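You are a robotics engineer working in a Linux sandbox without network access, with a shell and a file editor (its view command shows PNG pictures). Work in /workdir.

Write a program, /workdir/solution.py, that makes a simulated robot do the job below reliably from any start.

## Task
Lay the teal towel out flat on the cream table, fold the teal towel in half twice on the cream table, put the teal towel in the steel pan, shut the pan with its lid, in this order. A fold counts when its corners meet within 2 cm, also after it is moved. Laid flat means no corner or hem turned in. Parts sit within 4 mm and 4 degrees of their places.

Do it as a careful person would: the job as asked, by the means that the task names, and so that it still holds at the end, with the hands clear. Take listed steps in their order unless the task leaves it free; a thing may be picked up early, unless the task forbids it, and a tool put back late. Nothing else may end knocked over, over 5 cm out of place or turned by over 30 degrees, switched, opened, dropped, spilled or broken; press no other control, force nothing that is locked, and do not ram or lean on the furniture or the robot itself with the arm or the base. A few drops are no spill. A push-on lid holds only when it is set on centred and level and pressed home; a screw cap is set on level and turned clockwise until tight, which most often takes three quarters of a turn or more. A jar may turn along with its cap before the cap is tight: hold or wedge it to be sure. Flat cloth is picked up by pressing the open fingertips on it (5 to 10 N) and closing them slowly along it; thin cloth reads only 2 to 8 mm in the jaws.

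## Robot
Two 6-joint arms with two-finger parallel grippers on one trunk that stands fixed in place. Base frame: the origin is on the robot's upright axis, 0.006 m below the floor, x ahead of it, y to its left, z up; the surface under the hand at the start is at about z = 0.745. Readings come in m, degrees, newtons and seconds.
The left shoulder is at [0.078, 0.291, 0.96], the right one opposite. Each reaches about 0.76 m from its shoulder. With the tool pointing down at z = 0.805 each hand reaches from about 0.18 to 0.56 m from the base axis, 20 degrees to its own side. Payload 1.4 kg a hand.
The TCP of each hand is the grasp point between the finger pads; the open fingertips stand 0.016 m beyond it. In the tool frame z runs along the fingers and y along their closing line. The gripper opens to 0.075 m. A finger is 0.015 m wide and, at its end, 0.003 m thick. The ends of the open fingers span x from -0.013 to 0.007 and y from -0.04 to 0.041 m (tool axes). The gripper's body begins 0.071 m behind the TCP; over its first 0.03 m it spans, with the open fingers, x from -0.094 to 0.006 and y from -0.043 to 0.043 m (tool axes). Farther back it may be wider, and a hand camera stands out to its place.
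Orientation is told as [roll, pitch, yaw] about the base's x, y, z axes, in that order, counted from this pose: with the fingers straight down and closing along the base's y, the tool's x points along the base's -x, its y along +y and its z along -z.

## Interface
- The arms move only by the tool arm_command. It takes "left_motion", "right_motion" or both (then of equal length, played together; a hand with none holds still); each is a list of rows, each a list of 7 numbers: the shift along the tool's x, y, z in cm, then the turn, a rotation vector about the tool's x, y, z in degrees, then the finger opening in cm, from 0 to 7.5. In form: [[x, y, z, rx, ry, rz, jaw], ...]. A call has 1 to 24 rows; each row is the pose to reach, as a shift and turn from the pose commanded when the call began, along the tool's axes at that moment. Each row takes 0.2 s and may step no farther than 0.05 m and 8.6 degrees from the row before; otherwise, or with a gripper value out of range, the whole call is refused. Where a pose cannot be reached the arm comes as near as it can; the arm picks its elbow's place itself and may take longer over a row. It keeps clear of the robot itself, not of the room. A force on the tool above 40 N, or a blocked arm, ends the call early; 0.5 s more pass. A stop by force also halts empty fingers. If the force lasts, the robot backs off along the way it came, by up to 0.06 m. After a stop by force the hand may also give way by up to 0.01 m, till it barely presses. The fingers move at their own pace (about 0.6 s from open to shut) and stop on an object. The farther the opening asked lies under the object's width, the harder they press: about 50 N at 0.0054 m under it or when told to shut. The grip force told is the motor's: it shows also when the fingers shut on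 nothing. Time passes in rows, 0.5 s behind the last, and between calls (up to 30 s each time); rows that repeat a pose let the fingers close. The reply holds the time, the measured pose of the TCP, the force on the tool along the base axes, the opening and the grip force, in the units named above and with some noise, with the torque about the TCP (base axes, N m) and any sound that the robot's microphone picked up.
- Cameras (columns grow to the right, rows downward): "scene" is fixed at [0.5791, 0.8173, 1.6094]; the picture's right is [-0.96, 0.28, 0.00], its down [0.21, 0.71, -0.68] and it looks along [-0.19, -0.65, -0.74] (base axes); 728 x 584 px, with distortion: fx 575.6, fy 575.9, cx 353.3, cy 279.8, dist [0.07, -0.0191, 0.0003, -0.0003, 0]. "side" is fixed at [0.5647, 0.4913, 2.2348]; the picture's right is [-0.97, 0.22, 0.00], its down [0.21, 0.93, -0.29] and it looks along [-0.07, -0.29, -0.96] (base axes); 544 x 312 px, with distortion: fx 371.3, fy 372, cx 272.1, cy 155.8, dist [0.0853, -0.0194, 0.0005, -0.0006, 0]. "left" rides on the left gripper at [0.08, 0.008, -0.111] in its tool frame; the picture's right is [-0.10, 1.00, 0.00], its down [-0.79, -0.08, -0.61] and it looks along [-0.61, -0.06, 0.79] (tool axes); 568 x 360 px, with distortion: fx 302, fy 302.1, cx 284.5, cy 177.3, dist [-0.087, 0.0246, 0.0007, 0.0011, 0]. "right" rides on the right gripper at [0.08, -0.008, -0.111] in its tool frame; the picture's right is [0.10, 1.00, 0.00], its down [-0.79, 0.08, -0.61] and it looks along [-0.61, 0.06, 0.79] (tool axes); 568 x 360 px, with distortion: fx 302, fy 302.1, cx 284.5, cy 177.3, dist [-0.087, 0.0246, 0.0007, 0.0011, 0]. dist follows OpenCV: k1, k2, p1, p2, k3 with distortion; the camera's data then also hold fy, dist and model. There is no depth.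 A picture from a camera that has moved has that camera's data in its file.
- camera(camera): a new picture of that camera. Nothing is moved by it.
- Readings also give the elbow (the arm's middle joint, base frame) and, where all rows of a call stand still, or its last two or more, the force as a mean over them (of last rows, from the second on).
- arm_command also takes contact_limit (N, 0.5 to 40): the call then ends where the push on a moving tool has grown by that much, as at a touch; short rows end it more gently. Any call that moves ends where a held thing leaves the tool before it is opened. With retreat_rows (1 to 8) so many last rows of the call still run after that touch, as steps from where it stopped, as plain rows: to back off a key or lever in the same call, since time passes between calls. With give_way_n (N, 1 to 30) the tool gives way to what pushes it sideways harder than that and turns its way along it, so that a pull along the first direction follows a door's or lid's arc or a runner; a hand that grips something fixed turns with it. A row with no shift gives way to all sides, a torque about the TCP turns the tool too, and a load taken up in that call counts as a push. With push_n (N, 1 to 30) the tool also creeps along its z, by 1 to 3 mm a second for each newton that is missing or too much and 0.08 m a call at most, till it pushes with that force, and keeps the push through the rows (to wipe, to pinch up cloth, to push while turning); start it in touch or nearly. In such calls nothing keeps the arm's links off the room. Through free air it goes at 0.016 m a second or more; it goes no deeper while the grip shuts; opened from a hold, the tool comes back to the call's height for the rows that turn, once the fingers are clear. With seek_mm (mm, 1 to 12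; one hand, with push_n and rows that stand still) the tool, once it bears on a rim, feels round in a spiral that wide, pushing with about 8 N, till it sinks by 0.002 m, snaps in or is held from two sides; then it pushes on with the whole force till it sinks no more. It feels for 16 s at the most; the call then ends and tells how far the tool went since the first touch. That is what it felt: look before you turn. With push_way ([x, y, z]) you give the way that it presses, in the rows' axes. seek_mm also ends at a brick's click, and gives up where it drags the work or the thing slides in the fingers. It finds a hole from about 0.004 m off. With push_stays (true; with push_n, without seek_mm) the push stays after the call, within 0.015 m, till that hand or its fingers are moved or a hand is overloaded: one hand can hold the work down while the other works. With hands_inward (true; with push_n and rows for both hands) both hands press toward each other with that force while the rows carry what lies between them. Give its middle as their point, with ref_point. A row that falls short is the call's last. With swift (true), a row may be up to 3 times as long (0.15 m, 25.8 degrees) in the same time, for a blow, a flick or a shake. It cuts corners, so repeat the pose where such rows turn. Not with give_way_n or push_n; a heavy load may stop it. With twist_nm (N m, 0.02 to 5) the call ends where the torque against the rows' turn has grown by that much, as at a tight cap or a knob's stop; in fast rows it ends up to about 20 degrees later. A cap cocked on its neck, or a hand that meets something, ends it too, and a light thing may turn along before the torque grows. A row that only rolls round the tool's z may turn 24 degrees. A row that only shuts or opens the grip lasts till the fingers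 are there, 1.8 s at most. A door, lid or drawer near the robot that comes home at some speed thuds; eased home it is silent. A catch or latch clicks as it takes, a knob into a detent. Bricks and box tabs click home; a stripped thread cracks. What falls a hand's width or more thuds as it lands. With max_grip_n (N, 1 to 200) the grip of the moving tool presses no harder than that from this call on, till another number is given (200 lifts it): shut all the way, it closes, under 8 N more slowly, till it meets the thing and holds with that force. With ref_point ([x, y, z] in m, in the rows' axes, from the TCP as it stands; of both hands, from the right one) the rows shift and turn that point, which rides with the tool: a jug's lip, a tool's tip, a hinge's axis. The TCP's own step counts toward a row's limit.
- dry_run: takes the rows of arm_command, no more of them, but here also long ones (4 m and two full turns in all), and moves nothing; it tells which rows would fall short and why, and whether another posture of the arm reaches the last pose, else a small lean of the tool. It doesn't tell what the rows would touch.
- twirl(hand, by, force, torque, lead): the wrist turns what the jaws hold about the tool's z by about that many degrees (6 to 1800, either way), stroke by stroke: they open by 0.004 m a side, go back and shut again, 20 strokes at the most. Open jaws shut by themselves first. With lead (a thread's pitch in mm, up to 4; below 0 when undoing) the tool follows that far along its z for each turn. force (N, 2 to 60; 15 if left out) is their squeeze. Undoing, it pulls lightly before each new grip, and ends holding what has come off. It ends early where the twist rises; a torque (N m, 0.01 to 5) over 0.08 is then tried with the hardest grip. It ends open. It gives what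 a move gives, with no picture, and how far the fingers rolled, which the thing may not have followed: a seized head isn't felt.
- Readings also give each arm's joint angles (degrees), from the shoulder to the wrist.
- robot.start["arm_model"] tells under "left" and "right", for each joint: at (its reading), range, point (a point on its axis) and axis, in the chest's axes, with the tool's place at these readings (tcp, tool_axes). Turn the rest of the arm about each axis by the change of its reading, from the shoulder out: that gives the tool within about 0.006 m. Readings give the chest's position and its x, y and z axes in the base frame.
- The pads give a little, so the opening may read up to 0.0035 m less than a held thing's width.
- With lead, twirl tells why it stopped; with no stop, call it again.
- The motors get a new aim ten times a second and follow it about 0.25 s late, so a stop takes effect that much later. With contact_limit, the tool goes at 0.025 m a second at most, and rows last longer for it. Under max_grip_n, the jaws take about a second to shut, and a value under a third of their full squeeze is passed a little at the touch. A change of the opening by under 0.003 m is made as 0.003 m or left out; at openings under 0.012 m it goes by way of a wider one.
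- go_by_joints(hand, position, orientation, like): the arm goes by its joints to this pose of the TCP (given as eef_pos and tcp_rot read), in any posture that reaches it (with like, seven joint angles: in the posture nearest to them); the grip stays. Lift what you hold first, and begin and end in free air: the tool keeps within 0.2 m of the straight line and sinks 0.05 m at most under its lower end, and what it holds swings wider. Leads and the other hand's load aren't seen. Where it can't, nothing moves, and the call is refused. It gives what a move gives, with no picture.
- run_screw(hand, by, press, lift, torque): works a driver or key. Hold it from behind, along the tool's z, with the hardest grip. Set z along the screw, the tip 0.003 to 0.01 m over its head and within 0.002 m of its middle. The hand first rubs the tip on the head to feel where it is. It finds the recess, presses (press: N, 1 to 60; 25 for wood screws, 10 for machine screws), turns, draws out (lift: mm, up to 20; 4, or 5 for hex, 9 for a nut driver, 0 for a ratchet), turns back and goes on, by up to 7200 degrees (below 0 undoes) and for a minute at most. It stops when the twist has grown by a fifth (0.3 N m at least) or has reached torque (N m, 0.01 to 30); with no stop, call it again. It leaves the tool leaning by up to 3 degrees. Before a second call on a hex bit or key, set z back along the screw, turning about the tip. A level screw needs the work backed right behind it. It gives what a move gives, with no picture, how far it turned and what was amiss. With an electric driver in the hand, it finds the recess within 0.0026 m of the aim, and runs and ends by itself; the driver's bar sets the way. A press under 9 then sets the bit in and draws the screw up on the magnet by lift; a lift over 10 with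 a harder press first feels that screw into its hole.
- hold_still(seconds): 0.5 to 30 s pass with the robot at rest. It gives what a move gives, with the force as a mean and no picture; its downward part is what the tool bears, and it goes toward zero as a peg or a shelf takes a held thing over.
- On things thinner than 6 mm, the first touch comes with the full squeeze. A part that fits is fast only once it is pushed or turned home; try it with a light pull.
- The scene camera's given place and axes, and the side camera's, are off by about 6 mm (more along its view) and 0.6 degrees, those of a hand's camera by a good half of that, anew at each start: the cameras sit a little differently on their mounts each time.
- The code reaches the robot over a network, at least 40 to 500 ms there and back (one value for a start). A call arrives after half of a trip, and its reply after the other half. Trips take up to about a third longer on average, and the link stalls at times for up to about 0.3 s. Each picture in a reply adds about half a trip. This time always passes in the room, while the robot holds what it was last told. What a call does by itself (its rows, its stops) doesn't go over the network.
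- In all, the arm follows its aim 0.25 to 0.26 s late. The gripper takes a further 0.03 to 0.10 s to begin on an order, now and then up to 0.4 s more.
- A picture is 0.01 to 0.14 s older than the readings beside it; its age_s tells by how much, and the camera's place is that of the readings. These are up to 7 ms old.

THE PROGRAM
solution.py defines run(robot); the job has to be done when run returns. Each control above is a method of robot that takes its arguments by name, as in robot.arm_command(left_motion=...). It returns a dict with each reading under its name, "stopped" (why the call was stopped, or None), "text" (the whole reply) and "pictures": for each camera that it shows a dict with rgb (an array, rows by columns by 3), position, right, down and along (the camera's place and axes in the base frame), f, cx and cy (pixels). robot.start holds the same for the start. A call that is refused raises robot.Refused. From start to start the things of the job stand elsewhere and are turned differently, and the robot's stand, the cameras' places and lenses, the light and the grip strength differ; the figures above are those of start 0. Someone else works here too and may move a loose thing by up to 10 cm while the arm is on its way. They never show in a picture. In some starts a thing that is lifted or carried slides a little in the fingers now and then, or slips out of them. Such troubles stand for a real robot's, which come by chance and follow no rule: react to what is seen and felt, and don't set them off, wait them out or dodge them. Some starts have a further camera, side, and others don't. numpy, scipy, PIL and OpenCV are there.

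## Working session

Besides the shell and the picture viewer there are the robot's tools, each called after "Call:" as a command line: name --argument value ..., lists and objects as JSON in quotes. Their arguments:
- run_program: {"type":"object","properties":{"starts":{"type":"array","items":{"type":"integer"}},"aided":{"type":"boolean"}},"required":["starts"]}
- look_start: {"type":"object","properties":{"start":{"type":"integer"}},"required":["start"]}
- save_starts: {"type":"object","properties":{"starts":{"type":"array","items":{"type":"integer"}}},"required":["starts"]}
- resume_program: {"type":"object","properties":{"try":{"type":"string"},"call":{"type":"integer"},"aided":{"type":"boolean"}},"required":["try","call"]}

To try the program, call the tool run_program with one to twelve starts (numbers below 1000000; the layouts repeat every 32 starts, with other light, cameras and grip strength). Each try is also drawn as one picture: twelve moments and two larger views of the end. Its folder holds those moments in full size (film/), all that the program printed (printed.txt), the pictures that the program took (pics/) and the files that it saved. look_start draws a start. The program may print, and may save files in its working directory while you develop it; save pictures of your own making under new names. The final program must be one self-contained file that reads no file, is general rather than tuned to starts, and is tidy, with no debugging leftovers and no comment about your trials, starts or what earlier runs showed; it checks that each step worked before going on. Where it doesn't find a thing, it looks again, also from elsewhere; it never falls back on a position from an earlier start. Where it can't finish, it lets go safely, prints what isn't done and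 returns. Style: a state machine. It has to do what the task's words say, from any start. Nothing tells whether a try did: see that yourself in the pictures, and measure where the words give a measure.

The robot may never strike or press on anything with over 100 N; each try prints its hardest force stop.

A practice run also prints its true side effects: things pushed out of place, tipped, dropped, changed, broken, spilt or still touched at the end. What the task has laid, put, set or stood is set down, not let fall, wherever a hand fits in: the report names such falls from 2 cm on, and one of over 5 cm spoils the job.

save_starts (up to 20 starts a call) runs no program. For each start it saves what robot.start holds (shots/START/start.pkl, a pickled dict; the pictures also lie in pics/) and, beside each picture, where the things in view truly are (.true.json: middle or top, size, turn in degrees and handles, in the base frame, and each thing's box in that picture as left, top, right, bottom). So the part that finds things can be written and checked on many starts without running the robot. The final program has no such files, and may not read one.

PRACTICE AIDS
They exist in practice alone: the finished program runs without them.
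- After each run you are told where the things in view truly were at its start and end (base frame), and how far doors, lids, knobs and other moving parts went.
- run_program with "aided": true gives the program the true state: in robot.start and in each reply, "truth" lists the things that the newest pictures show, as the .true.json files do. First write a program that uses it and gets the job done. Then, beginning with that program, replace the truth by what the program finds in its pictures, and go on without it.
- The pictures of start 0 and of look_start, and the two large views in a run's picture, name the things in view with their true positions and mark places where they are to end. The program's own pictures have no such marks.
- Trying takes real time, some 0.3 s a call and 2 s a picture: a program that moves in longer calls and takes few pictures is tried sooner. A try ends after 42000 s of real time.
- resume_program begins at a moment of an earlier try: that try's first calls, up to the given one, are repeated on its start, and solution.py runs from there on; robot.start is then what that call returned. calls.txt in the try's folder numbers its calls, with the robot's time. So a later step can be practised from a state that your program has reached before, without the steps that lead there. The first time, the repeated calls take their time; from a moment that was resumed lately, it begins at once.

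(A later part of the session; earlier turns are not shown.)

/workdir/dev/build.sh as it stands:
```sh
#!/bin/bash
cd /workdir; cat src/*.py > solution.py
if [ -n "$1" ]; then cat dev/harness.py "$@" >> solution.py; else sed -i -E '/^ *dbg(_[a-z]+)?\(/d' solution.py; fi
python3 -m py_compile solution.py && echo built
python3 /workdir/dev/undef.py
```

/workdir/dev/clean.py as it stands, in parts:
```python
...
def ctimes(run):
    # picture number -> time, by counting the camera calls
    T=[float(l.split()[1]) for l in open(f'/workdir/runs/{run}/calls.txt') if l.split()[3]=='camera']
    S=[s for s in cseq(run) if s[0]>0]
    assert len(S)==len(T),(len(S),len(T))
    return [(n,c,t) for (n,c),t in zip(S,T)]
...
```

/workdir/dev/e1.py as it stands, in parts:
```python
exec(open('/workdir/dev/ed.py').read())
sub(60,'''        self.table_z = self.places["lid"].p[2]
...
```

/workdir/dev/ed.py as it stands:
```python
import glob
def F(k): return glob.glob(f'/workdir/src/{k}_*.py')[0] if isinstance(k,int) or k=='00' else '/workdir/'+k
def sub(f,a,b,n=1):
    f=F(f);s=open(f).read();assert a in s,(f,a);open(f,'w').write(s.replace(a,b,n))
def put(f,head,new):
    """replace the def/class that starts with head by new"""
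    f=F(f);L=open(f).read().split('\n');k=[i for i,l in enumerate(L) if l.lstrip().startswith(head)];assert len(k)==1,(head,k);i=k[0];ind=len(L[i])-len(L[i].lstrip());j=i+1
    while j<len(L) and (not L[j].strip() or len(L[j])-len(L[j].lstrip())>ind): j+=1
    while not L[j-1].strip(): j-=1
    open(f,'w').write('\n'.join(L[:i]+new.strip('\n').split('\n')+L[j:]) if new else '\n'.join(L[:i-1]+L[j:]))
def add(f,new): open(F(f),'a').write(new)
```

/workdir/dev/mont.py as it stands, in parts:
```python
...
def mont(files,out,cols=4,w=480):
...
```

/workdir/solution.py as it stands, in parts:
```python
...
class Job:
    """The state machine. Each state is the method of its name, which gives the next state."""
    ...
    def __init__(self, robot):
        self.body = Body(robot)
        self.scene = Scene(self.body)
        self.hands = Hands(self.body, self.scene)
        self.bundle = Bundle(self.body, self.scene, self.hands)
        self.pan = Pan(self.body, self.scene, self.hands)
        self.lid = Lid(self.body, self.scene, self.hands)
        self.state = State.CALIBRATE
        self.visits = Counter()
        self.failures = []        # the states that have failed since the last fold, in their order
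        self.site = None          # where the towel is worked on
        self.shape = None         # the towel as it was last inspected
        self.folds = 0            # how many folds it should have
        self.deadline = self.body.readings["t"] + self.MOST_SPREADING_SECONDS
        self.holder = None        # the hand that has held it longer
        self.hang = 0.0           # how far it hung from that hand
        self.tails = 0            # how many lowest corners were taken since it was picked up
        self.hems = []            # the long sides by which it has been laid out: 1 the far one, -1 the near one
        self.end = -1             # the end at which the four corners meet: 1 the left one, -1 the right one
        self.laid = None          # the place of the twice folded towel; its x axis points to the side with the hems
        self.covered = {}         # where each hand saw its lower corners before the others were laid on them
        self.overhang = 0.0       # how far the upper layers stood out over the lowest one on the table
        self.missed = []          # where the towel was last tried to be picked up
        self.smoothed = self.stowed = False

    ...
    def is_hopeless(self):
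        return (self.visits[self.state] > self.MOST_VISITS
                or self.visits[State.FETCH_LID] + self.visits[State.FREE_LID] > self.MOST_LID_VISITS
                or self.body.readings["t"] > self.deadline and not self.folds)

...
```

```bash
cd /workdir && cat > dev/e.py <<'E'
exec(open('/workdir/dev/ed.py').read())
line='''        self.deadline = self.body.readings["t"] + self.MOST_SPREADING_SECONDS
'''
sub(80,line,'')
sub(80,'''        self.visits = Counter()
''','''        self.visits = Counter()
'''+line)
E
python3 dev/e.py && dev/build.sh && cp solution.py dev/solution_125.py && rm -rf dev/src_125 && cp -r src dev/src_125 && python3 - <<'E'
import importlib.util,sys,pickle
s=importlib.util.spec_from_file_location('solution','/workdir/solution.py');m=importlib.util.module_from_spec(s);sys.modules['solution']=m;s.loader.exec_module(m)
class R:
    class Refused(Exception):pass
    start=pickle.load(open('/workdir/shots/0/start.pkl','rb'))
j=m.Job(R());print(j.deadline,j.is_hopeless())
E
md5sum solution.py; df -h /workdir | tail -1
```

```text
built
undefined set() set() unused set()
3600.0 False
414a87733badb17f33fdc27c45ec2f11  solution.py
/dev/vda        252G   32G   50G  40% /
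```

Call:
run_program --starts '[2012,2013,2014,2015,2016,2017,2018,2019,2020,2021]' --aided false

```text
start 2012: the program ran to its end; ended at 3068 s after 1775 calls; force stops 0; side effects: none; picture: runs/125_start2012/film.png
truly, at the start (base frame, m): teal towel middle [0.557, 0.063, 0.773], its own corners [[0.582, 0.161, 0.754], [0.609, -0.001, 0.753], [0.64, 0.074, 0.768], [0.405, 0.076, 0.753]], 24% lying open; cream table top [0.593, 0.123, 0.75], turned -77.0 degrees; steel pan top [0.519, -0.245, 0.754], turned -168.0 degrees; steel pan middle [0.519, -0.245, 0.78], turned -168.0 degrees; clear pan lid middle [0.45, 0.448, 0.77], turned -32.0 degrees
truly, at the end (base frame, m): teal towel middle [0.528, -0.257, 0.766], its own corners [[0.612, -0.349, 0.762], [0.614, -0.358, 0.767], [0.602, -0.347, 0.776], [0.614, -0.351, 0.757]], 26% lying open; cream table top [0.593, 0.123, 0.75], turned -77.0 degrees; steel pan top [0.52, -0.248, 0.754], turned -169.0 degrees; steel pan middle [0.52, -0.248, 0.78], turned -169.0 degrees; clear pan lid middle [0.363, 0.103, 0.77], turned -168.0 degrees
176 s, TAKE_TAIL: something slipped out of the fingers
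631 s, CHECK_FOLD: the corners lie within 21 mm
757 s, TAKE_TAIL: the fingers didn't get hold of a corner
1166 s, CHECK_FOLD: the corners lie within 17 mm
1210 s, CHECK_FOLD: the corners lie within 17 mm
1270 s, CHECK_PAN: the towel has come unfolded
2469 s, CHECK_FOLD: the corners lie within 14 mm
2512 s, CHECK_FOLD: the corners lie within 13 mm
2548 s, STOW: the fingers didn't get hold of all layers
2582 s, CHECK_FOLD: the corners lie within 12 mm
2647 s, CHECK_PAN: the corners lie within 18 mm
2696 s, SHUT_PAN: the lid has been moved
2739 s, SHUT_PAN: the lid has been moved
2775 s, SHUT_PAN: the lid has been moved
2810 s, SHUT_PAN: the lid has been moved
2846 s, SHUT_PAN: the lid has been moved
2889 s, SHUT_PAN: the lid has been moved
2924 s, SHUT_PAN: the lid has been moved
2967 s, SHUT_PAN: the lid has been moved
3003 s, SHUT_PAN: the lid has been moved
3045 s, SHUT_PAN: the lid has been moved
Not done: shut the pan

start 2013: the program ran to its end; ended at 2987 s after 1634 calls; force stops 0; side effects: none; picture: runs/125_start2013/film.png
truly, at the start (base frame, m): teal towel middle [0.411, 0.074, 0.764], its own corners [[0.483, 0.155, 0.748], [0.438, -0.003, 0.745], [0.459, 0.062, 0.801], [0.282, 0.145, 0.745]], 26% lying open; cream table top [0.515, 0.085, 0.742], turned -80.0 degrees; steel pan top [0.474, -0.284, 0.746], turned -167.0 degrees; steel pan middle [0.474, -0.284, 0.772], turned -167.0 degrees; clear pan lid middle [0.326, 0.4, 0.762], turned -79.0 degrees
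truly, at the end (base frame, m): teal towel middle [0.485, -0.291, 0.761], its own corners [[0.571, -0.387, 0.753], [0.576, -0.383, 0.756], [0.569, -0.371, 0.77], [0.564, -0.384, 0.749]], 25% lying open; cream table top [0.515, 0.085, 0.742], turned -80.0 degrees; steel pan top [0.471, -0.272, 0.746], turned -167.0 degrees; steel pan middle [0.471, -0.272, 0.772], turned -167.0 degrees; clear pan lid middle [0.472, -0.27, 0.814], turned -167.0 degrees
522 s, CHECK_FOLD: the corners lie within 12 mm
570 s, CHECK_FOLD: the corners lie within 11 mm
644 s, CHECK_PAN: the corners lie within 24 mm
947 s, LAY_OUT: something slipped out of the fingers
1280 s, CHECK_FOLD: the corners lie within 15 mm
1327 s, CHECK_FOLD: the corners lie within 14 mm
1361 s, STOW: the fingers didn't get hold of all layers
1400 s, CHECK_FOLD: the corners lie within 12 mm
1432 s, STOW: the fingers didn't get hold of all layers
1471 s, CHECK_FOLD: the corners lie within 13 mm
1548 s, CHECK_PAN: the towel has come unfolded
2712 s, CHECK_FOLD: the corners lie within 17 mm
2758 s, CHECK_FOLD: the corners lie within 14 mm
2831 s, CHECK_PAN: the corners lie within 15 mm

start 2014: the program ran to its end; ended at 1609 s after 867 calls; force stops 0; side effects: none; picture: runs/125_start2014/film.png
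truly, at the start (base frame, m): teal towel middle [0.418, 0.011, 0.751], its own corners [[0.469, 0.108, 0.736], [0.446, -0.055, 0.733], [0.439, 0.0, 0.795], [0.273, 0.052, 0.733]], 29% lying open; cream table top [0.489, 0.008, 0.73], turned -82.0 degrees; steel pan top [0.514, -0.405, 0.734], turned 2.0 degrees; steel pan middle [0.514, -0.405, 0.76], turned 2.0 degrees; clear pan lid middle [0.4, 0.404, 0.75], turned -43.0 degrees
truly, at the end (base frame, m): teal towel middle [0.526, -0.39, 0.746], its own corners [[0.6, -0.498, 0.744], [0.592, -0.504, 0.744], [0.578, -0.482, 0.762], [0.6, -0.497, 0.738]], 26% lying open; cream table top [0.489, 0.008, 0.73], turned -82.0 degrees; steel pan top [0.519, -0.398, 0.734], turned 2.0 degrees; steel pan middle [0.519, -0.398, 0.76], turned 2.0 degrees; clear pan lid middle [0.517, -0.397, 0.802], turned -178.0 degrees
466 s, CHECK_FOLD: the corners lie within 12 mm
512 s, CHECK_FOLD: the corners lie within 12 mm
590 s, CHECK_PAN: the corners lie within 22 mm
769 s, LAY_OUT: the hands don't hold a long side
914 s, LAY_OUT: something slipped out of the fingers
1294 s, CHECK_FOLD: the corners lie within 13 mm
1344 s, CHECK_FOLD: the corners lie within 11 mm
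1417 s, CHECK_PAN: the corners lie within 14 mm

start 2015: the program ran to its end; ended at 3678 s after 2108 calls; force stops 0; side effects: none; picture: runs/125_start2015/film.png
truly, at the start (base frame, m): teal towel middle [0.463, -0.028, 0.757], its own corners [[0.561, 0.025, 0.74], [0.481, -0.107, 0.746], [0.488, -0.05, 0.797], [0.362, 0.075, 0.737]], 27% lying open; cream table top [0.491, -0.037, 0.734], turned -93.0 degrees; steel pan top [0.441, -0.39, 0.738], turned 159.0 degrees; steel pan middle [0.441, -0.39, 0.764], turned 159.0 degrees; clear pan lid middle [0.499, 0.315, 0.754], turned 145.0 degrees
truly, at the end (base frame, m): teal towel middle [0.45, -0.377, 0.751], its own corners [[0.424, -0.255, 0.762], [0.416, -0.263, 0.741], [0.422, -0.254, 0.745], [0.419, -0.25, 0.751]], 25% lying open; cream table top [0.491, -0.037, 0.734], turned -93.0 degrees; steel pan top [0.446, -0.38, 0.738], turned 160.0 degrees; steel pan middle [0.446, -0.38, 0.764], turned 160.0 degrees; clear pan lid middle [0.445, -0.378, 0.806], turned -20.0 degrees
670 s, TAKE_TAIL: something slipped out of the fingers
1570 s, TAKE_TAIL: something slipped out of the fingers
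1914 s, CHECK_FOLD: the corners lie within 16 mm
1962 s, CHECK_FOLD: the corners lie within 12 mm
2028 s, CHECK_PAN: the towel has come unfolded
2204 s, LAY_OUT: the hands don't hold a long side
2485 s, GRAB: the towel isn't where it was expected
2800 s, CHECK_FOLD: the corners lie within 16 mm
2849 s, CHECK_FOLD: the corners lie within 13 mm
2918 s, CHECK_PAN: the corners lie within 22 mm
3022 s, STRETCH: something slipped out of the fingers
3378 s, CHECK_FOLD: the corners lie within 15 mm
3426 s, CHECK_FOLD: the corners lie within 15 mm
3492 s, CHECK_PAN: the corners lie within 13 mm

start 2016: the program ran to its end; ended at 5015 s after 2808 calls; force stops 3, the hardest at 40 N; side effects: none; picture: runs/125_start2016/film.png
truly, at the start (base frame, m): teal towel middle [0.449, 0.132, 0.77], its own corners [[0.499, 0.223, 0.752], [0.488, 0.058, 0.75], [0.531, 0.117, 0.783], [0.306, 0.186, 0.75]], 26% lying open; cream table top [0.546, 0.077, 0.747], turned -91.0 degrees; steel pan top [0.512, -0.255, 0.751], turned 117.0 degrees; steel pan middle [0.512, -0.255, 0.777], turned 117.0 degrees; clear pan lid middle [0.457, 0.4, 0.767], turned -9.0 degrees
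truly, at the end (base frame, m): teal towel middle [0.524, -0.259, 0.763], its own corners [[0.573, -0.156, 0.776], [0.581, -0.144, 0.754], [0.583, -0.144, 0.76], [0.582, -0.14, 0.765]], 26% lying open; cream table top [0.546, 0.077, 0.747], turned -91.0 degrees; steel pan top [0.517, -0.259, 0.751], turned 117.0 degrees; steel pan middle [0.517, -0.259, 0.777], turned 117.0 degrees; clear pan lid middle [0.519, -0.259, 0.819], turned 117.0 degrees
434 s, CHECK_FOLD: the corners lie within 16 mm
481 s, CHECK_FOLD: the corners lie within 13 mm
546 s, CHECK_PAN: the towel has come unfolded
1173 s, CHECK_FOLD: the corners lie within 14 mm
1219 s, CHECK_FOLD: the corners lie within 13 mm
1297 s, CHECK_PAN: the corners lie within 29 mm
1680 s, STRETCH: the hands don't get hold of opposite corners
2096 s, CHECK_FOLD: the corners lie within 15 mm
2146 s, CHECK_FOLD: the corners lie within 11 mm
2189 s, STOW: the fingers didn't get hold of all layers
2230 s, CHECK_FOLD: the corners lie within 18 mm
2302 s, CHECK_PAN: the corners lie within 24 mm
2768 s, CHECK_FOLD: the corners lie within 18 mm
2815 s, CHECK_FOLD: the corners lie within 22 mm
3444 s, CHECK_FOLD: the corners lie within 16 mm
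3492 s, CHECK_FOLD: the corners lie within 15 mm
3540 s, CHECK_FOLD: the corners lie within 14 mm
3602 s, CHECK_PAN: the corners lie within 23 mm
4566 s, CHECK_FOLD: the corners lie within 16 mm
4612 s, CHECK_FOLD: the corners lie within 15 mm
4686 s, CHECK_PAN: the corners lie within 18 mm
4857 s, SHUT_PAN: the lid didn't sink into the pan

start 2017: the program ran to its end; ended at 859 s after 428 calls; force stops 0; side effects: none; picture: runs/125_start2017/film.png
truly, at the start (base frame, m): teal towel middle [0.364, 0.027, 0.759], its own corners [[0.459, 0.082, 0.743], [0.357, -0.034, 0.741], [0.39, 0.007, 0.8], [0.259, 0.132, 0.741]], 28% lying open; cream table top [0.472, 0.017, 0.738], turned -96.0 degrees; steel pan top [0.435, -0.306, 0.742], turned -156.0 degrees; steel pan middle [0.435, -0.306, 0.768], turned -156.0 degrees; clear pan lid middle [0.51, 0.394, 0.758], turned 53.0 degrees
truly, at the end (base frame, m): teal towel middle [0.43, -0.289, 0.754], its own corners [[0.324, -0.216, 0.755], [0.324, -0.227, 0.745], [0.332, -0.215, 0.745], [0.328, -0.223, 0.761]], 26% lying open; cream table top [0.472, 0.017, 0.738], turned -96.0 degrees; steel pan top [0.432, -0.299, 0.742], turned -155.0 degrees; steel pan middle [0.432, -0.299, 0.768], turned -155.0 degrees; clear pan lid middle [0.433, -0.297, 0.81], turned 25.0 degrees
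537 s, CHECK_FOLD: the corners lie within 13 mm
588 s, CHECK_FOLD: the corners lie within 10 mm
671 s, CHECK_PAN: the corners lie within 16 mm

start 2018: the program ran to its end; ended at 773 s after 400 calls; force stops 0; side effects: none; picture: runs/125_start2018/film.png
truly, at the start (base frame, m): teal towel middle [0.397, 0.07, 0.762], its own corners [[0.495, 0.107, 0.744], [0.384, -0.011, 0.743], [0.442, 0.024, 0.79], [0.316, 0.199, 0.743]], 26% lying open; cream table top [0.478, 0.038, 0.74], turned -87.0 degrees; steel pan top [0.319, -0.289, 0.744], turned -176.0 degrees; steel pan middle [0.319, -0.289, 0.77], turned -176.0 degrees; clear pan lid middle [0.394, 0.478, 0.76], turned 11.0 degrees
truly, at the end (base frame, m): teal towel middle [0.329, -0.287, 0.755], its own corners [[0.405, -0.392, 0.758], [0.41, -0.388, 0.751], [0.402, -0.391, 0.747], [0.407, -0.381, 0.766]], 26% lying open; cream table top [0.478, 0.038, 0.74], turned -87.0 degrees; steel pan top [0.32, -0.273, 0.744], turned -177.0 degrees; steel pan middle [0.32, -0.273, 0.77], turned -177.0 degrees; clear pan lid middle [0.321, -0.271, 0.812], turned 3.0 degrees
458 s, CHECK_FOLD: the corners lie within 9 mm
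509 s, CHECK_FOLD: the corners lie within 9 mm
580 s, CHECK_PAN: the corners lie within 14 mm

start 2019: the program ran to its end; ended at 2525 s after 1209 calls; force stops 0; side effects: none; picture: runs/125_start2019/film.png
truly, at the start (base frame, m): teal towel middle [0.302, 0.071, 0.759], its own corners [[0.372, 0.149, 0.739], [0.316, -0.012, 0.738], [0.381, 0.042, 0.751], [0.17, 0.146, 0.738]], 24% lying open; cream table top [0.473, 0.071, 0.735], turned -84.0 degrees; steel pan top [0.464, -0.233, 0.739], turned -96.0 degrees; steel pan middle [0.464, -0.233, 0.765], turned -96.0 degrees; clear pan lid middle [0.3, 0.407, 0.755], turned 34.0 degrees
truly, at the end (base frame, m): teal towel middle [0.472, -0.227, 0.751], its own corners [[0.584, -0.172, 0.742], [0.581, -0.177, 0.759], [0.599, -0.182, 0.749], [0.587, -0.175, 0.747]], 26% lying open; cream table top [0.473, 0.071, 0.735], turned -84.0 degrees; steel pan top [0.462, -0.232, 0.739], turned -96.0 degrees; steel pan middle [0.462, -0.232, 0.765], turned -96.0 degrees; clear pan lid middle [0.461, -0.23, 0.807], turned 84.0 degrees
535 s, CHECK_FOLD: the corners lie within 15 mm
590 s, CHECK_FOLD: the corners lie within 14 mm
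665 s, CHECK_PAN: the towel has come unfolded
2198 s, CHECK_FOLD: the corners lie within 17 mm
2252 s, CHECK_FOLD: the corners lie within 16 mm
2339 s, CHECK_PAN: the corners lie within 19 mm

start 2020: the simulator could not run this start; take another

start 2021: the program ran to its end; ended at 1353 s after 618 calls; force stops 0; side effects: none; picture: runs/125_start2021/film.png
truly, at the start (base frame, m): teal towel middle [0.39, -0.049, 0.765], its own corners [[0.485, 0.003, 0.748], [0.389, -0.13, 0.746], [0.431, -0.076, 0.801], [0.293, 0.061, 0.746]], 26% lying open; cream table top [0.492, -0.074, 0.743], turned -100.0 degrees; steel pan top [0.372, -0.375, 0.747], turned -84.0 degrees; steel pan middle [0.372, -0.375, 0.773], turned -84.0 degrees; clear pan lid middle [0.555, 0.262, 0.763], turned 105.0 degrees
truly, at the end (base frame, m): teal towel middle [0.363, -0.38, 0.759], its own corners [[0.265, -0.474, 0.761], [0.272, -0.468, 0.756], [0.276, -0.464, 0.75], [0.274, -0.471, 0.769]], 26% lying open; cream table top [0.492, -0.074, 0.743], turned -100.0 degrees; steel pan top [0.37, -0.38, 0.747], turned -81.0 degrees; steel pan middle [0.37, -0.38, 0.773], turned -81.0 degrees; clear pan lid middle [0.371, -0.378, 0.815], turned 99.0 degrees
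560 s, CHECK_FOLD: the corners lie within 21 mm
1011 s, CHECK_FOLD: the corners lie within 13 mm
1056 s, CHECK_FOLD: the corners lie within 12 mm
1137 s, CHECK_PAN: the corners lie within 19 mm
```

```bash
cd /workdir && python3 - <<'E'
import numpy as np
C={2012:[[0.612,-0.349],[0.614,-0.358],[0.602,-0.347],[0.614,-0.351]],
2013:[[0.571,-0.387],[0.576,-0.383],[0.569,-0.371],[0.564,-0.384]],
2014:[[0.6,-0.498],[0.592,-0.504],[0.578,-0.482],[0.6,-0.497]],
2015:[[0.424,-0.255],[0.416,-0.263],[0.422,-0.254],[0.419,-0.25]],
2016:[[0.573,-0.156],[0.581,-0.144],[0.583,-0.144],[0.582,-0.14]],
2017:[[0.324,-0.216],[0.324,-0.227],[0.332,-0.215],[0.328,-0.223]],
2018:[[0.405,-0.392],[0.41,-0.388],[0.402,-0.391],[0.407,-0.381]],
2019:[[0.584,-0.172],[0.581,-0.177],[0.599,-0.182],[0.587,-0.175]],
2021:[[0.265,-0.474],[0.272,-0.468],[0.276,-0.464],[0.274,-0.471]]}
for k,c in C.items():
    c=np.array(c);print(k,round(1000*np.linalg.norm(c[:,None]-c,axis=2).max(),1))
E
cat src/75_lid.py; cat dev/clean.py dev/t130.py
```

```text
2012 16.3
2013 16.1
2014 27.2
2015 13.3
2016 18.4
2017 14.4
2018 11.2
2019 18.7
2021 14.9


# ---------------------------------------------------------------- handling the lid

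@dataclass
class LidMove:
    """One hand takes the lid by its knob with this grip and sets it down at the goal."""
    cost: float
    hand: str
    grip: Pose
    goal: Pose


class Lid:
    """Moving the lid about the table and onto the pan."""

    KNOB_HEIGHT, LIP_HEIGHT, LOW, HIGH = 0.032, 0.008, 0.023, 0.103
    KNOB_WIDTHS = (0.022, 0.036)
    SHORT = 0.016  # how far from its seat the lid is first set on the pan

    def __init__(self, body, scene, hands):
        self.body, self.scene, self.hands = body, scene, hands
        self.held = None        # the lid's pose in the hand
        self.taken_from = None  # where it lay when it was picked up
        self.parkings = 0       # how often in a row it has been moved aside

    def knob_pose(self, place, yaw, lean):
        return Pose(place.p + UP * self.KNOB_HEIGHT, tool_axes(place.yaw + yaw * DEG, lean * DEG))

    def grips(self, place):
        """How awkward each grip (hand, yaw on the lid, lean; in degrees) is that can be made at a place."""
        found = {}
        for hand, yaw, lean in itertools.product(HANDS, range(0, 360, 15), range(-24, 49, 8)):
            pose = self.knob_pose(place, yaw, lean)
            if (all(self.body.reaches(hand, pose.shifted(UP * rise), 5 * DEG) for rise in (-0.01, 0.04))
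                    and self.scene.gap_to_things(pose, JAW_OPEN, ["pan"]) > 0.008):
                sway, roll = np.abs(posture_for(hand, pose)[4:])
                found[hand, yaw, lean] = (max(lean, -2 * lean) * DEG + 0.5 * sway
                                          + 0.1 * roll + 20 * max(0.0, 0.04 - deck_gap(pose)))
        return found

    def plan(self, place, goal, here, there):
        """The easiest move between two places with these grips; a half turn of the lid makes no difference."""
        moves = [(cost + there[hand, (yaw + flip) % 360, lean] + 0.1 * abs(wrap(goal.yaw + flip * DEG - place.yaw)),
                  hand, yaw, lean, flip)
                 for (hand, yaw, lean), cost in here.items()
                 for flip in (0, 180) if (hand, (yaw + flip) % 360, lean) in there]
        if not moves:
            return None
        cost, hand, yaw, lean, flip = min(moves)
        return LidMove(cost, hand, self.knob_pose(place, yaw, lean),
                       level_pose(goal.p, goal.p[2], goal.yaw + flip * DEG))

    def plan_parking(self, site, towel):
        """A move that takes the lid away from the site; None if it is as well placed as it can be."""
        scene, lid = self.scene, self.scene.places["lid"]
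        centre, size, angle = cv2.minAreaRect((1000 * towel.cells).astype(np.float32))
        heap = (level_pose(np.array(centre) / 1000, 0, angle * DEG), np.array(size) / 2000)

        def costs(centres, twist):
            rim = centres[:, None] + border((0, 0), lid.yaw + twist, OUTER_HALF)
            to_site, to_edge = (outside(site, TOWEL_HALF, rim).min(axis=1),
                                -outside(scene.table, TABLE_HALF, rim).max(axis=1))
            lacks = [(4, 0.025 - to_site), (1, 0.11 - to_site), (1.5, 0.015 - to_edge), (10, -0.04 - to_edge),
                     (0.05, length(centres - lid.p[:2])), (0.3, length(centres - SHOULDER["left"][:2]) - 0.43)]
            free = np.minimum(outside(*heap, rim), outside(scene.places["pan"], OUTER_HALF, rim)).min(axis=1) > 0.01
            return sum(weight * np.maximum(lack, 0) for weight, lack in lacks) + 0.02 * abs(twist), free

        grid = plan_grid(SHOULDER["left"], 0, 0.64, 0.015).reshape(-1, 2)
        grid = grid[(length(grid - SHOULDER["left"][:2]) < 0.62) & (outside(scene.table, TABLE_HALF, grid) < -0.07)]
        options = []
        for twist in np.arange(-90, 90, 7.5) * DEG:
            cost, free = costs(grid, twist)
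            options += [(value, *point, twist) for value, point in zip(cost[free], grid[free])]
        as_it_is, here = costs(lid.p[None, :2], 0.0)[0][0], self.grips(lid)
        for cost, x, y, twist in sorted(options)[:160:4]:
            if cost > as_it_is - 0.035 * 2 ** self.parkings:
                break
            goal = level_pose((x, y), scene.table_z, lid.yaw + twist)
            move = self.plan(lid, goal, here, self.grips(goal))
            if move:
                self.parkings += 1
                return move
        self.parkings = 0
        return None

    def seat(self):
        """Where the lid is when it shuts the pan."""
        return self.scene.places["pan"].shifted(UP * (FRAMES["pan"].height - self.LIP_HEIGHT))

    def plan_to_pan(self):
        lid = self.scene.places["lid"]
        return self.plan(lid, self.seat(), self.grips(lid), self.grips(self.seat()))

    def plan_relay(self, direct):
        """A move to between the hands that makes the move onto the pan easier than that one; None if there is none."""
        scene, lid, seat = self.scene, self.scene.places["lid"], self.seat()
        centres = plan_grid((0.45, 0.05), 0, 0.3, 0.01).reshape(-1, 2)
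        here, on_pan = self.grips(lid), self.grips(seat)
        options = []
        for yaw in seat.yaw + np.arange(0, 180, 15) * DEG:
            rim = centres[:, None] + border((0, 0), yaw, OUTER_HALF)
            free = centres[(outside(seat, OUTER_HALF, centres) > 0.21) & (centres[:, 0] > 0.36)
                           & (outside(scene.table, TABLE_HALF, rim).max(axis=1) < 0)]
            goal = level_pose(free[length(free - [0.3, -0.02]).argmin()], scene.table_z, yaw)
            there = self.grips(goal)
            first, second = self.plan(lid, goal, here, there), self.plan(goal, seat, there, on_pan)
            if first and (direct is None or second and second.cost < direct.cost - 0.35):
                options.append((first.cost + 3 * (second.cost if second else 10), first))
        return min(options, key=lambda option: option[0], default=(0, None))[1]

    def look_from_above(self, hand, grip, name, place):
        """A thing's place as seen from just above a grip on it, where the arm errs as it will at the grip."""
        body, known = self.body, self.scene.places[name]
        above = body.reaching_pose(hand, grip.to_base(TIP - [0, 0, 0.08]) + UP * 0.02, grip.axes)
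        body.travel({hand: posture_for(hand, above), OTHER[hand]: rest_posture(OTHER[hand], 40 * DEG)}, JAW_OPEN)
        if not self.scene.locate(name, [body.look(hand)]):
            self.scene.find(name)
            body.go_to(hand, above)
        seen = self.scene.places[name]
        if length(seen.p - known.p) > 0.02:
            raise StepFailed(f"the {name} has been moved")
        return level_pose(seen.p, place.p[2], place.yaw + wrap(seen.yaw - place.yaw, np.pi))

    def grasp(self, hand, grip):
        body = self.body
        body.sink(hand, grip, 0.065, (0.045, 0.025, 0.01, 0.0))
        body.play({hand: [(None, 0.035), (None, 0.0), (None, 0.0)]}, max_grip_n=50)
        if not self.KNOB_WIDTHS[0] < body.opening(hand) < self.KNOB_WIDTHS[1]:
            self.release(hand)
            raise StepFailed("the fingers missed the lid's knob")

    def take(self, move):
        """Grip the knob and lift the lid a little."""
        body, hand, known = self.body, move.hand, self.scene.places["lid"]
        lid = self.look_from_above(hand, move.grip, "lid", known)
        self.grasp(hand, move.grip.shifted(lid.p - known.p))
        self.held, self.taken_from = body.pose(hand).inverse() @ lid, lid
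        self.held.p[1] = 0.0
        self.hands.guide({hand: [body.aimed_pose(hand).shifted(UP * self.LOW)]}, 0.3)

    def check_hold(self, hand):
        """See by the hand's camera whether the lid has turned in the fingers."""
        picture, pose = self.body.look(hand), self.body.pose(hand)
        guess = pose @ self.held
        fits = [refine_place([picture], "lid", guess @ level_pose((0, 0), 0, twist * DEG), (14, 8, 4, 3), free=True)
                for twist in (0, -7, 7)]
        place, share = max(fits, key=lambda fit: fit[1])
        dbg_lid("in_hand", place, share, guess)
        if share > self.scene.LIKELY and length((place.p - guess.p)[:2]) < 0.015:
            self.held = self.held @ level_pose((0, 0), 0, wrap(place.yaw - guess.yaw))

    def gap_to_robot(self, place):
        return box_gap(at_height(border(place.p, place.yaw, OUTER_HALF), place.p[2] + 0.01), 0, DECK)

    def swing(self, hand, goal, height):
        """Carry the lid level to over the goal, at that height over the table and round the robot's deck."""
        body, grip, room = self.body, self.held.inverse(), 0.04 if height > self.LOW else 0.012
        start = body.aimed_pose(hand) @ self.held
        ends = [posture_for(hand, place @ grip) for place in (start, goal)]
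        rough = (ends[1][0] - ends[1][5]) - (ends[0][0] - ends[0][5])
        twist = rough + wrap(goal.yaw - start.yaw - rough)
        poses = []
        for share in np.linspace(0, 1, 36):
            pose = level_pose(start.p + share * (goal.p - start.p),
                              self.scene.table_z + height, start.yaw + share * twist) @ grip
            outward = unit(at_height(pose.p - SHOULDER[hand], 0))
            detours = sorted((pose.shifted(outward * way) for way in np.arange(-0.1, 0.25, 0.01)),
                             key=lambda p: length(p.p - pose.p)
                             + 10 * max(0.0, room - self.gap_to_robot(p @ self.held)))
            poses.append(next((p for p in detours if body.reaches(hand, p)), pose))
        self.hands.guide({hand: poses}, 0.5)

    def release(self, hand):
        self.open_gently(hand)
        self.rise(hand)

    def open_gently(self, hand):
        self.body.play({hand: [(None, self.body.opening(hand) + 0.006), (None, 0.06), (None, 0.06)]})

    def rise(self, hand):
        for way in (0.05, 0.06):
            pose = self.body.aimed_pose(hand)
            self.body.move({hand: [(self.body.reaching_pose(hand, pose.to_base(TIP) + UP * way, pose.axes), None)]},
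                           0.4)

    def set_down(self, hand, goal, height):
        self.swing(hand, goal, height)
        self.scene.places["lid"] = goal
        self.body.play({hand: [(goal.shifted(-0.003 * UP) @ self.held.inverse(), None)]}, 0.15)
        self.release(hand)

    def shift(self, move):
        """Move the lid to another place on the table."""
        self.take(move)
        self.set_down(move.hand, move.goal, self.LOW)

    def put_back(self, hand):
        """Set the lid down where it came from or, failing that, on what is under it."""
        if self.held is not None:
            with suppress(StepFailed):
                self.set_down(hand, self.taken_from, self.HIGH)
        if self.body.holds(hand):
            pose = self.body.aimed_pose(hand)
            self.body.play({hand: [(Pose(at_height(pose.p, self.scene.table_z + self.KNOB_HEIGHT), pose.axes), None)]},
                           0.15, contact_limit=15)
            self.release(hand)

    def lies_on_table(self):
        """Whether the lid is seen beside the pan, near its last place."""
        scene, centre = self.scene, self.scene.places["lid"].p
        if not scene.locate("lid", [scene.view(scene.nearer_hand(centre), centre, 0.45)]):
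            return False
        lid = scene.places["lid"]
        return outside(scene.places["pan"], OUTER_HALF, border(lid.p, lid.yaw, OUTER_HALF)).min() > -0.01

    def knob_over_pan(self):
        """The knob's place if the lid lies on the pan or leans on it, else None."""
        pan = self.scene.places["pan"]
        pictures = self.scene.tour("right", [(self.seat().p, 3)]) + [self.scene.view("right", pan.p, 0.45)]
        knob = find_knob(pictures, pan.p, pan.p[2] + np.arange(0.03, 0.115, 0.005))
        return knob if knob is not None and knob[2] > pan.p[2] + 0.048 else None

    def take_off(self, knob, spot):
        """Take a lid that lies askew to this spot of the table, which sets it level."""
        body, hand = self.body, "right"
        grip = body.reaching_pose(hand, knob - 0.018 * UP, tool_axes(bearing(knob - SHOULDER[hand])))
        body.go_to(hand, grip.shifted(0.1 * UP), JAW_OPEN)
        self.grasp(hand, grip)
        self.held, self.taken_from = None, None
        high = self.scene.table_z + 0.15
        way = [at_height(point, high) for point in (knob, (max(knob[0], spot[0]), knob[1]), spot)]
        self.hands.carry({hand: way + [at_height(spot, self.scene.table_z + 0.014)]}, 0.3)
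        self.scene.places["lid"] = level_pose(spot, self.scene.table_z, 0)
        self.release(hand)

    def bear_down(self, hand, force, strokes):
        """Push the lid down through strokes (x, y, twist); gives the height at which it ends."""
        pose = self.body.aimed_pose(hand)
        rows = [(pose @ self.held @ level_pose((x, y), 0, twist) @ self.held.inverse(), None)
                for x, y, twist in strokes]
        self.body.play({hand: rows}, 0.1, push_n=force, push_way=(-pose.axes[2]).tolist())
        if not self.body.holds(hand):
            raise StepFailed("the lid slipped out of the fingers")
        return self.body.pose(hand).p[2]

    def rest(self, hand, place):
        """Set the lid on the pan's rim, over that place; gives the height at which it rests."""
        self.body.sink(hand, place @ self.held.inverse(), None, self.LIP_HEIGHT + np.array([0.012, 0.004, -0.004]))
        return self.bear_down(hand, 3, [(0, 0, 0)] * 7)

    def way_back(self, hand, place):
        """The stroke that takes the lid back to a place from which it has crept, as under a leaning hand."""
        offset = place.from_base((self.body.pose(hand) @ self.held).p)[:2]
        return np.where(np.abs(offset) > 0.007, -offset, 0.0)

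    def slide_home(self, hand, seat, way, on_rim):
        """Short of its seat, rub the lid sideways until its lip sinks between the long walls; then slide it on."""
        self.hands.ease_off(hand, on_rim + 0.012)
        start = seat @ level_pose((0, -way * self.SHORT), 0, 0)
        sunk = on_rim - self.rest(hand, start)
        for beat in (3, 4, 5, 6):
            if sunk < 0.003 or beat == 3:
                x, y = self.way_back(hand, start)
                strokes = [(x + (0.011 + 0.002 * beat) * np.sin(phase), y, beat * DEG * np.sin(beat * phase))
                           for phase in np.arange(1, 17) * np.pi / 8]
                sunk = on_rim - self.bear_down(hand, 3, strokes)
                dbg_rel(f"rub {mm([x, y])}", sunk, seat)
        deep_steps = 0
        for step in range(12):
            if deep_steps < 4 and way * self.way_back(hand, seat)[1] > -0.016:
                sunk = on_rim - self.bear_down(hand, 3, [(0.002 * (-1) ** step, way * 0.002, 0), (0, way * 0.004, 0)])
                deep_steps += sunk > 0.0063
        dbg_rel("slid", sunk, seat)
        strain = (self.body.aimed_pose(hand).p - self.body.pose(hand).p) @ seat.axes
        self.bear_down(hand, 15 * firmness(self.body.pose(hand)), [(*-strain[:2], 0)] * 6)
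        self.bear_down(hand, 3, [(0, 0, 0)] * 6)

    def feel_glass(self, hand, grip):
        """Let go of the knob and press the fingertips on the glass around it; gives the height at which they stop.

        With the knob in the fingers, the play in the joints blurs this height too much.
        """
        body, jaw = self.body, 0.06
        self.open_gently(hand)
        self.hands.ease_off(hand, grip.p[2] + 0.03, jaw)
        body.sink(hand, grip, jaw, (0.04, 0.02, 0.008, -0.004))
        body.play({hand: [(None, jaw)] * 12}, push_n=8 * firmness(grip), push_way=(-grip.axes[2]).tolist())
        height = body.pose(hand).p[2]
        self.hands.ease_off(hand, grip.p[2] + 0.045, jaw)
        return height

    def shut(self, move):
        """Rest the lid askew on the pan to feel its height there, then work it in until it is lower by its lip."""
        body, hand = self.body, move.hand
        seat = self.look_from_above(hand, move.goal @ self.scene.places["lid"].inverse() @ move.grip, "pan", move.goal)
        self.take(move)
        if self.scene.has_moved("pan"):
            raise StepFailed("the pan has been moved")
        self.swing(hand, seat, self.HIGH)
        ways = [way for way in (1, -1)
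                if room_by_deck(seat @ level_pose((0, -way * self.SHORT), 0, 0)) > min(0.01, room_by_deck(seat))]
        askew = max((seat @ level_pose((0, -sum(ways) * self.SHORT), 0, twist * DEG) for twist in (-12, 12)),
                    key=lambda place: min(slack(posture_for(hand, place @ self.held.inverse())),
                                          20 * self.gap_to_robot(place)))
        on_rim, probe = self.rest(hand, askew), seat @ self.held.inverse()
        grip = Pose(body.pose(hand).p, (askew @ self.held.inverse()).axes)
        glass = self.feel_glass(hand, Pose(at_height(grip.p, probe.p[2] + self.LIP_HEIGHT), probe.axes))
        dbg_rel("glass", glass - self.scene.table_z, seat)
        for way in (2 * ways)[:2]:
            self.grasp(hand, grip)
            self.check_hold(hand)
            self.slide_home(hand, seat, way, on_rim)
            grip = Pose(at_height(body.pose(hand).p, probe.p[2]), (seat @ self.held.inverse()).axes)
            sunk = glass - self.feel_glass(hand, Pose(grip.p, probe.axes))
            dbg_rel("felt", sunk, seat)
            if 0.006 < sunk < 0.012:
                self.rise(hand)
                return
        self.grasp(hand, grip)
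        raise StepFailed("the lid didn't sink into the pan")
exec(open('/workdir/dev/load.py').read())
def cpic(run,n):
    f=glob.glob(f'/workdir/runs/{run}/pics/{n:03d}_*.png')[0]; d=json.load(open(f[:-3]+'json')); d['rgb']=cv2.imread(f)[...,::-1].copy()
    p=Picture(f[:-4].split('_')[-1],d); p.n=n; return p
def cseq(run):
    return sorted((int(os.path.basename(f).split('_')[0]),os.path.basename(f).split('_')[1][:-4]) for f in glob.glob(f'/workdir/runs/{run}/pics/*.png'))
def look_point(p,z):
    # the place between the fingertips
    ray=p.camera.axes@np.array([0,(150-p.middle[1])/p.focal[1],1]); return (p.camera.p+ray*(z-p.camera.p[2])/ray[2])[:2]
def stack_img(s,pts,label):
    g=s.grey-np.median(s.grey[s.cloth]); im=np.clip(128+g*500,0,255).astype(np.uint8); im=cv2.cvtColor(cv2.resize(im,None,fx=3,fy=3),cv2.COLOR_GRAY2BGR)
    for k,q in enumerate(pts):
        d=s.corner-q; cv2.circle(im,(int(3*(25+1000*d@s.out)),int(3*(25+1000*d@s.side))),3,(0,0,255) if k==0 else (255,0,0),-1)
    return (label,im[:240])
def ctimes(run):
    # picture number -> time, by counting the camera calls
    T=[float(l.split()[1]) for l in open(f'/workdir/runs/{run}/calls.txt') if l.split()[3]=='camera']
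    S=[s for s in cseq(run) if s[0]>0]
    assert len(S)==len(T),(len(S),len(T))
    return [(n,c,t) for (n,c),t in zip(S,T)]
def cprints(run): return [(float(m[1]),m[2],m[3]) for m in re.finditer(r'(\d+) s, (\w+): (.*)',open(f'/workdir/runs/{run}/printed.txt').read())]
import sys,glob,cv2,numpy as np,re
sys.path.insert(0,'dev')
from mont import mont
d=sys.argv[1]; t0,t1,n=map(float,sys.argv[2:5]); cam=sys.argv[5] if len(sys.argv)>5 else 'scene'
T={int(l.split()[0]):float(l.split()[1]) for l in open(d+'/calls.txt')}; T[0]=0
F=sorted((int(re.findall(r'(\d+)_[a-z]+.png',f)[0]),f) for f in glob.glob(d+f'/pics/*_{cam}.png'))
F=[(k,f) for k,f in F if t0<=T.get(k,1e9)<=t1]
F=[F[i] for i in sorted(set(np.linspace(0,len(F)-1,int(n)).round().astype(int)))]
cols=int(np.ceil(np.sqrt(len(F)*1.3)))
mont([(f'{k} {T[k]:.0f}s',cv2.imread(f)) for k,f in F],'dev/t.png',cols,1500//cols)
```

View /workdir/runs/125_start2012/film.png

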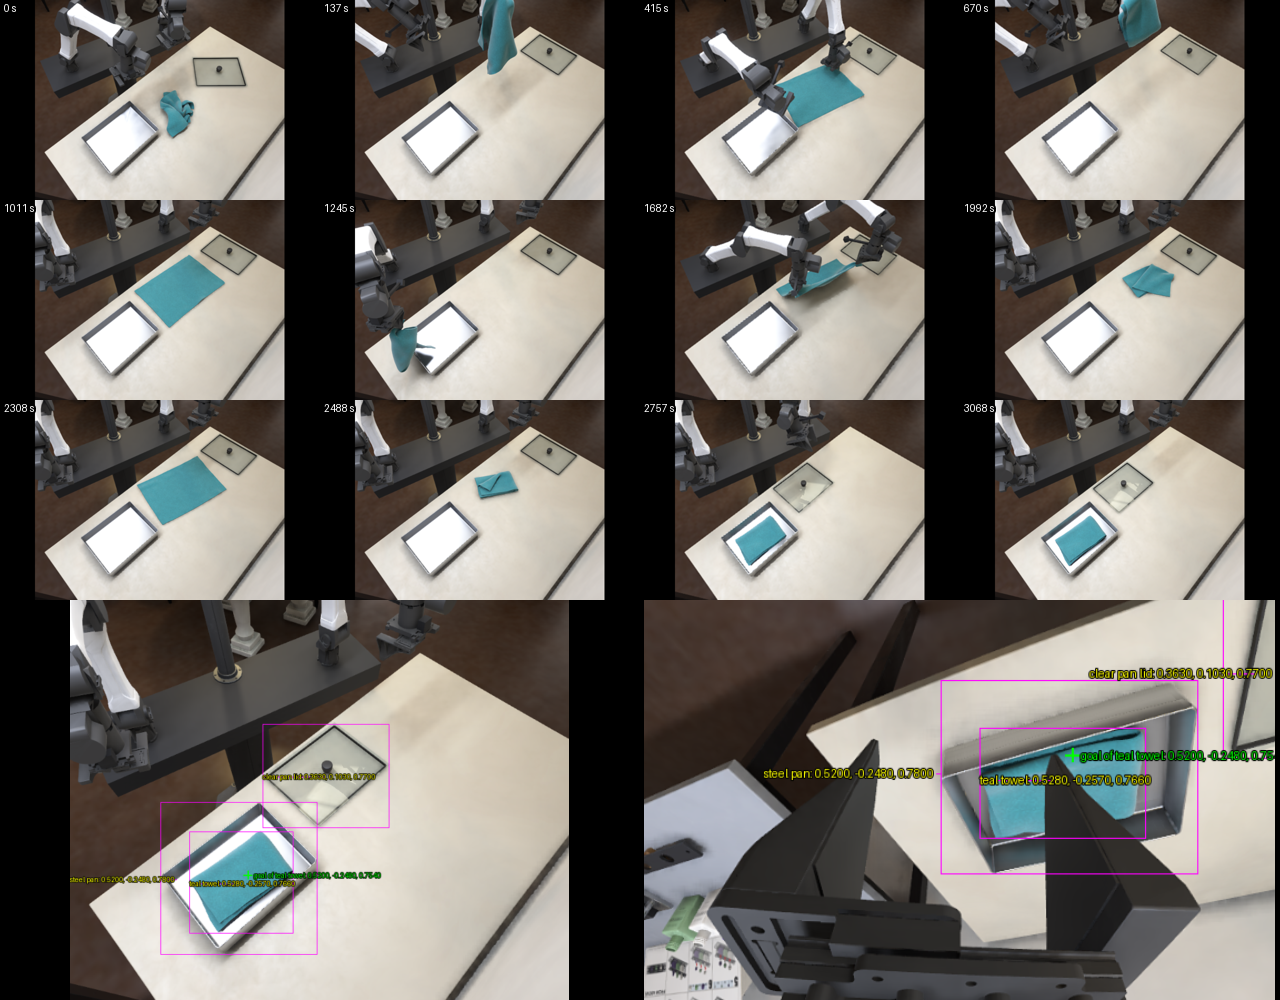

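```bash
cd /workdir && python3 - <<'E'
exec(open('dev/clean.py').read())
r='125_start2012';T=[x for x in ctimes(r) if 2647<x[2]<2780];print(T)
mont([(f'{n} {c} {t:.0f}',cv2.imread(glob.glob(f'runs/{r}/pics/{n:03d}_*.png')[0])) for n,c,t in T[:12]],'dev/t.png',3,520)
r='125_start2014';T=[x for x in ctimes(r) if 1310<x[2]<1420];print(T)
mont([(f'{n} {c} {t:.0f}',cv2.imread(glob.glob(f'runs/{r}/pics/{n:03d}_*.png')[0])) for n,c,t in T[-12:]],'dev/t1.png',3,560)
E
```

```text
[(1625, 'left', 2650.4), (1627, 'left', 2657.9), (1641, 'left', 2681.5), (1644, 'right', 2689.2), (1646, 'right', 2692.9), (1648, 'right', 2696.2), (1656, 'left', 2714.0), (1658, 'left', 2715.3), (1661, 'right', 2724.8), (1663, 'right', 2728.6), (1665, 'right', 2732.5), (1668, 'right', 2739.4), (1677, 'left', 2757.1), (1679, 'left', 2758.4), (1682, 'right', 2767.8), (1684, 'right', 2771.6), (1686, 'right', 2775.1)]
[(760, 'scene', 1315.8), (762, 'right', 1321.2), (765, 'left', 1330.7), (767, 'left', 1332.1), (769, 'left', 1333.5), (774, 'right', 1343.0), (777, 'right', 1347.3), (781, 'right', 1356.7), (795, 'scene', 1384.1), (802, 'right', 1409.1), (804, 'right', 1410.7), (806, 'right', 1412.3), (808, 'right', 1414.7), (810, 'right', 1416.0), (812, 'right', 1417.4)]
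```

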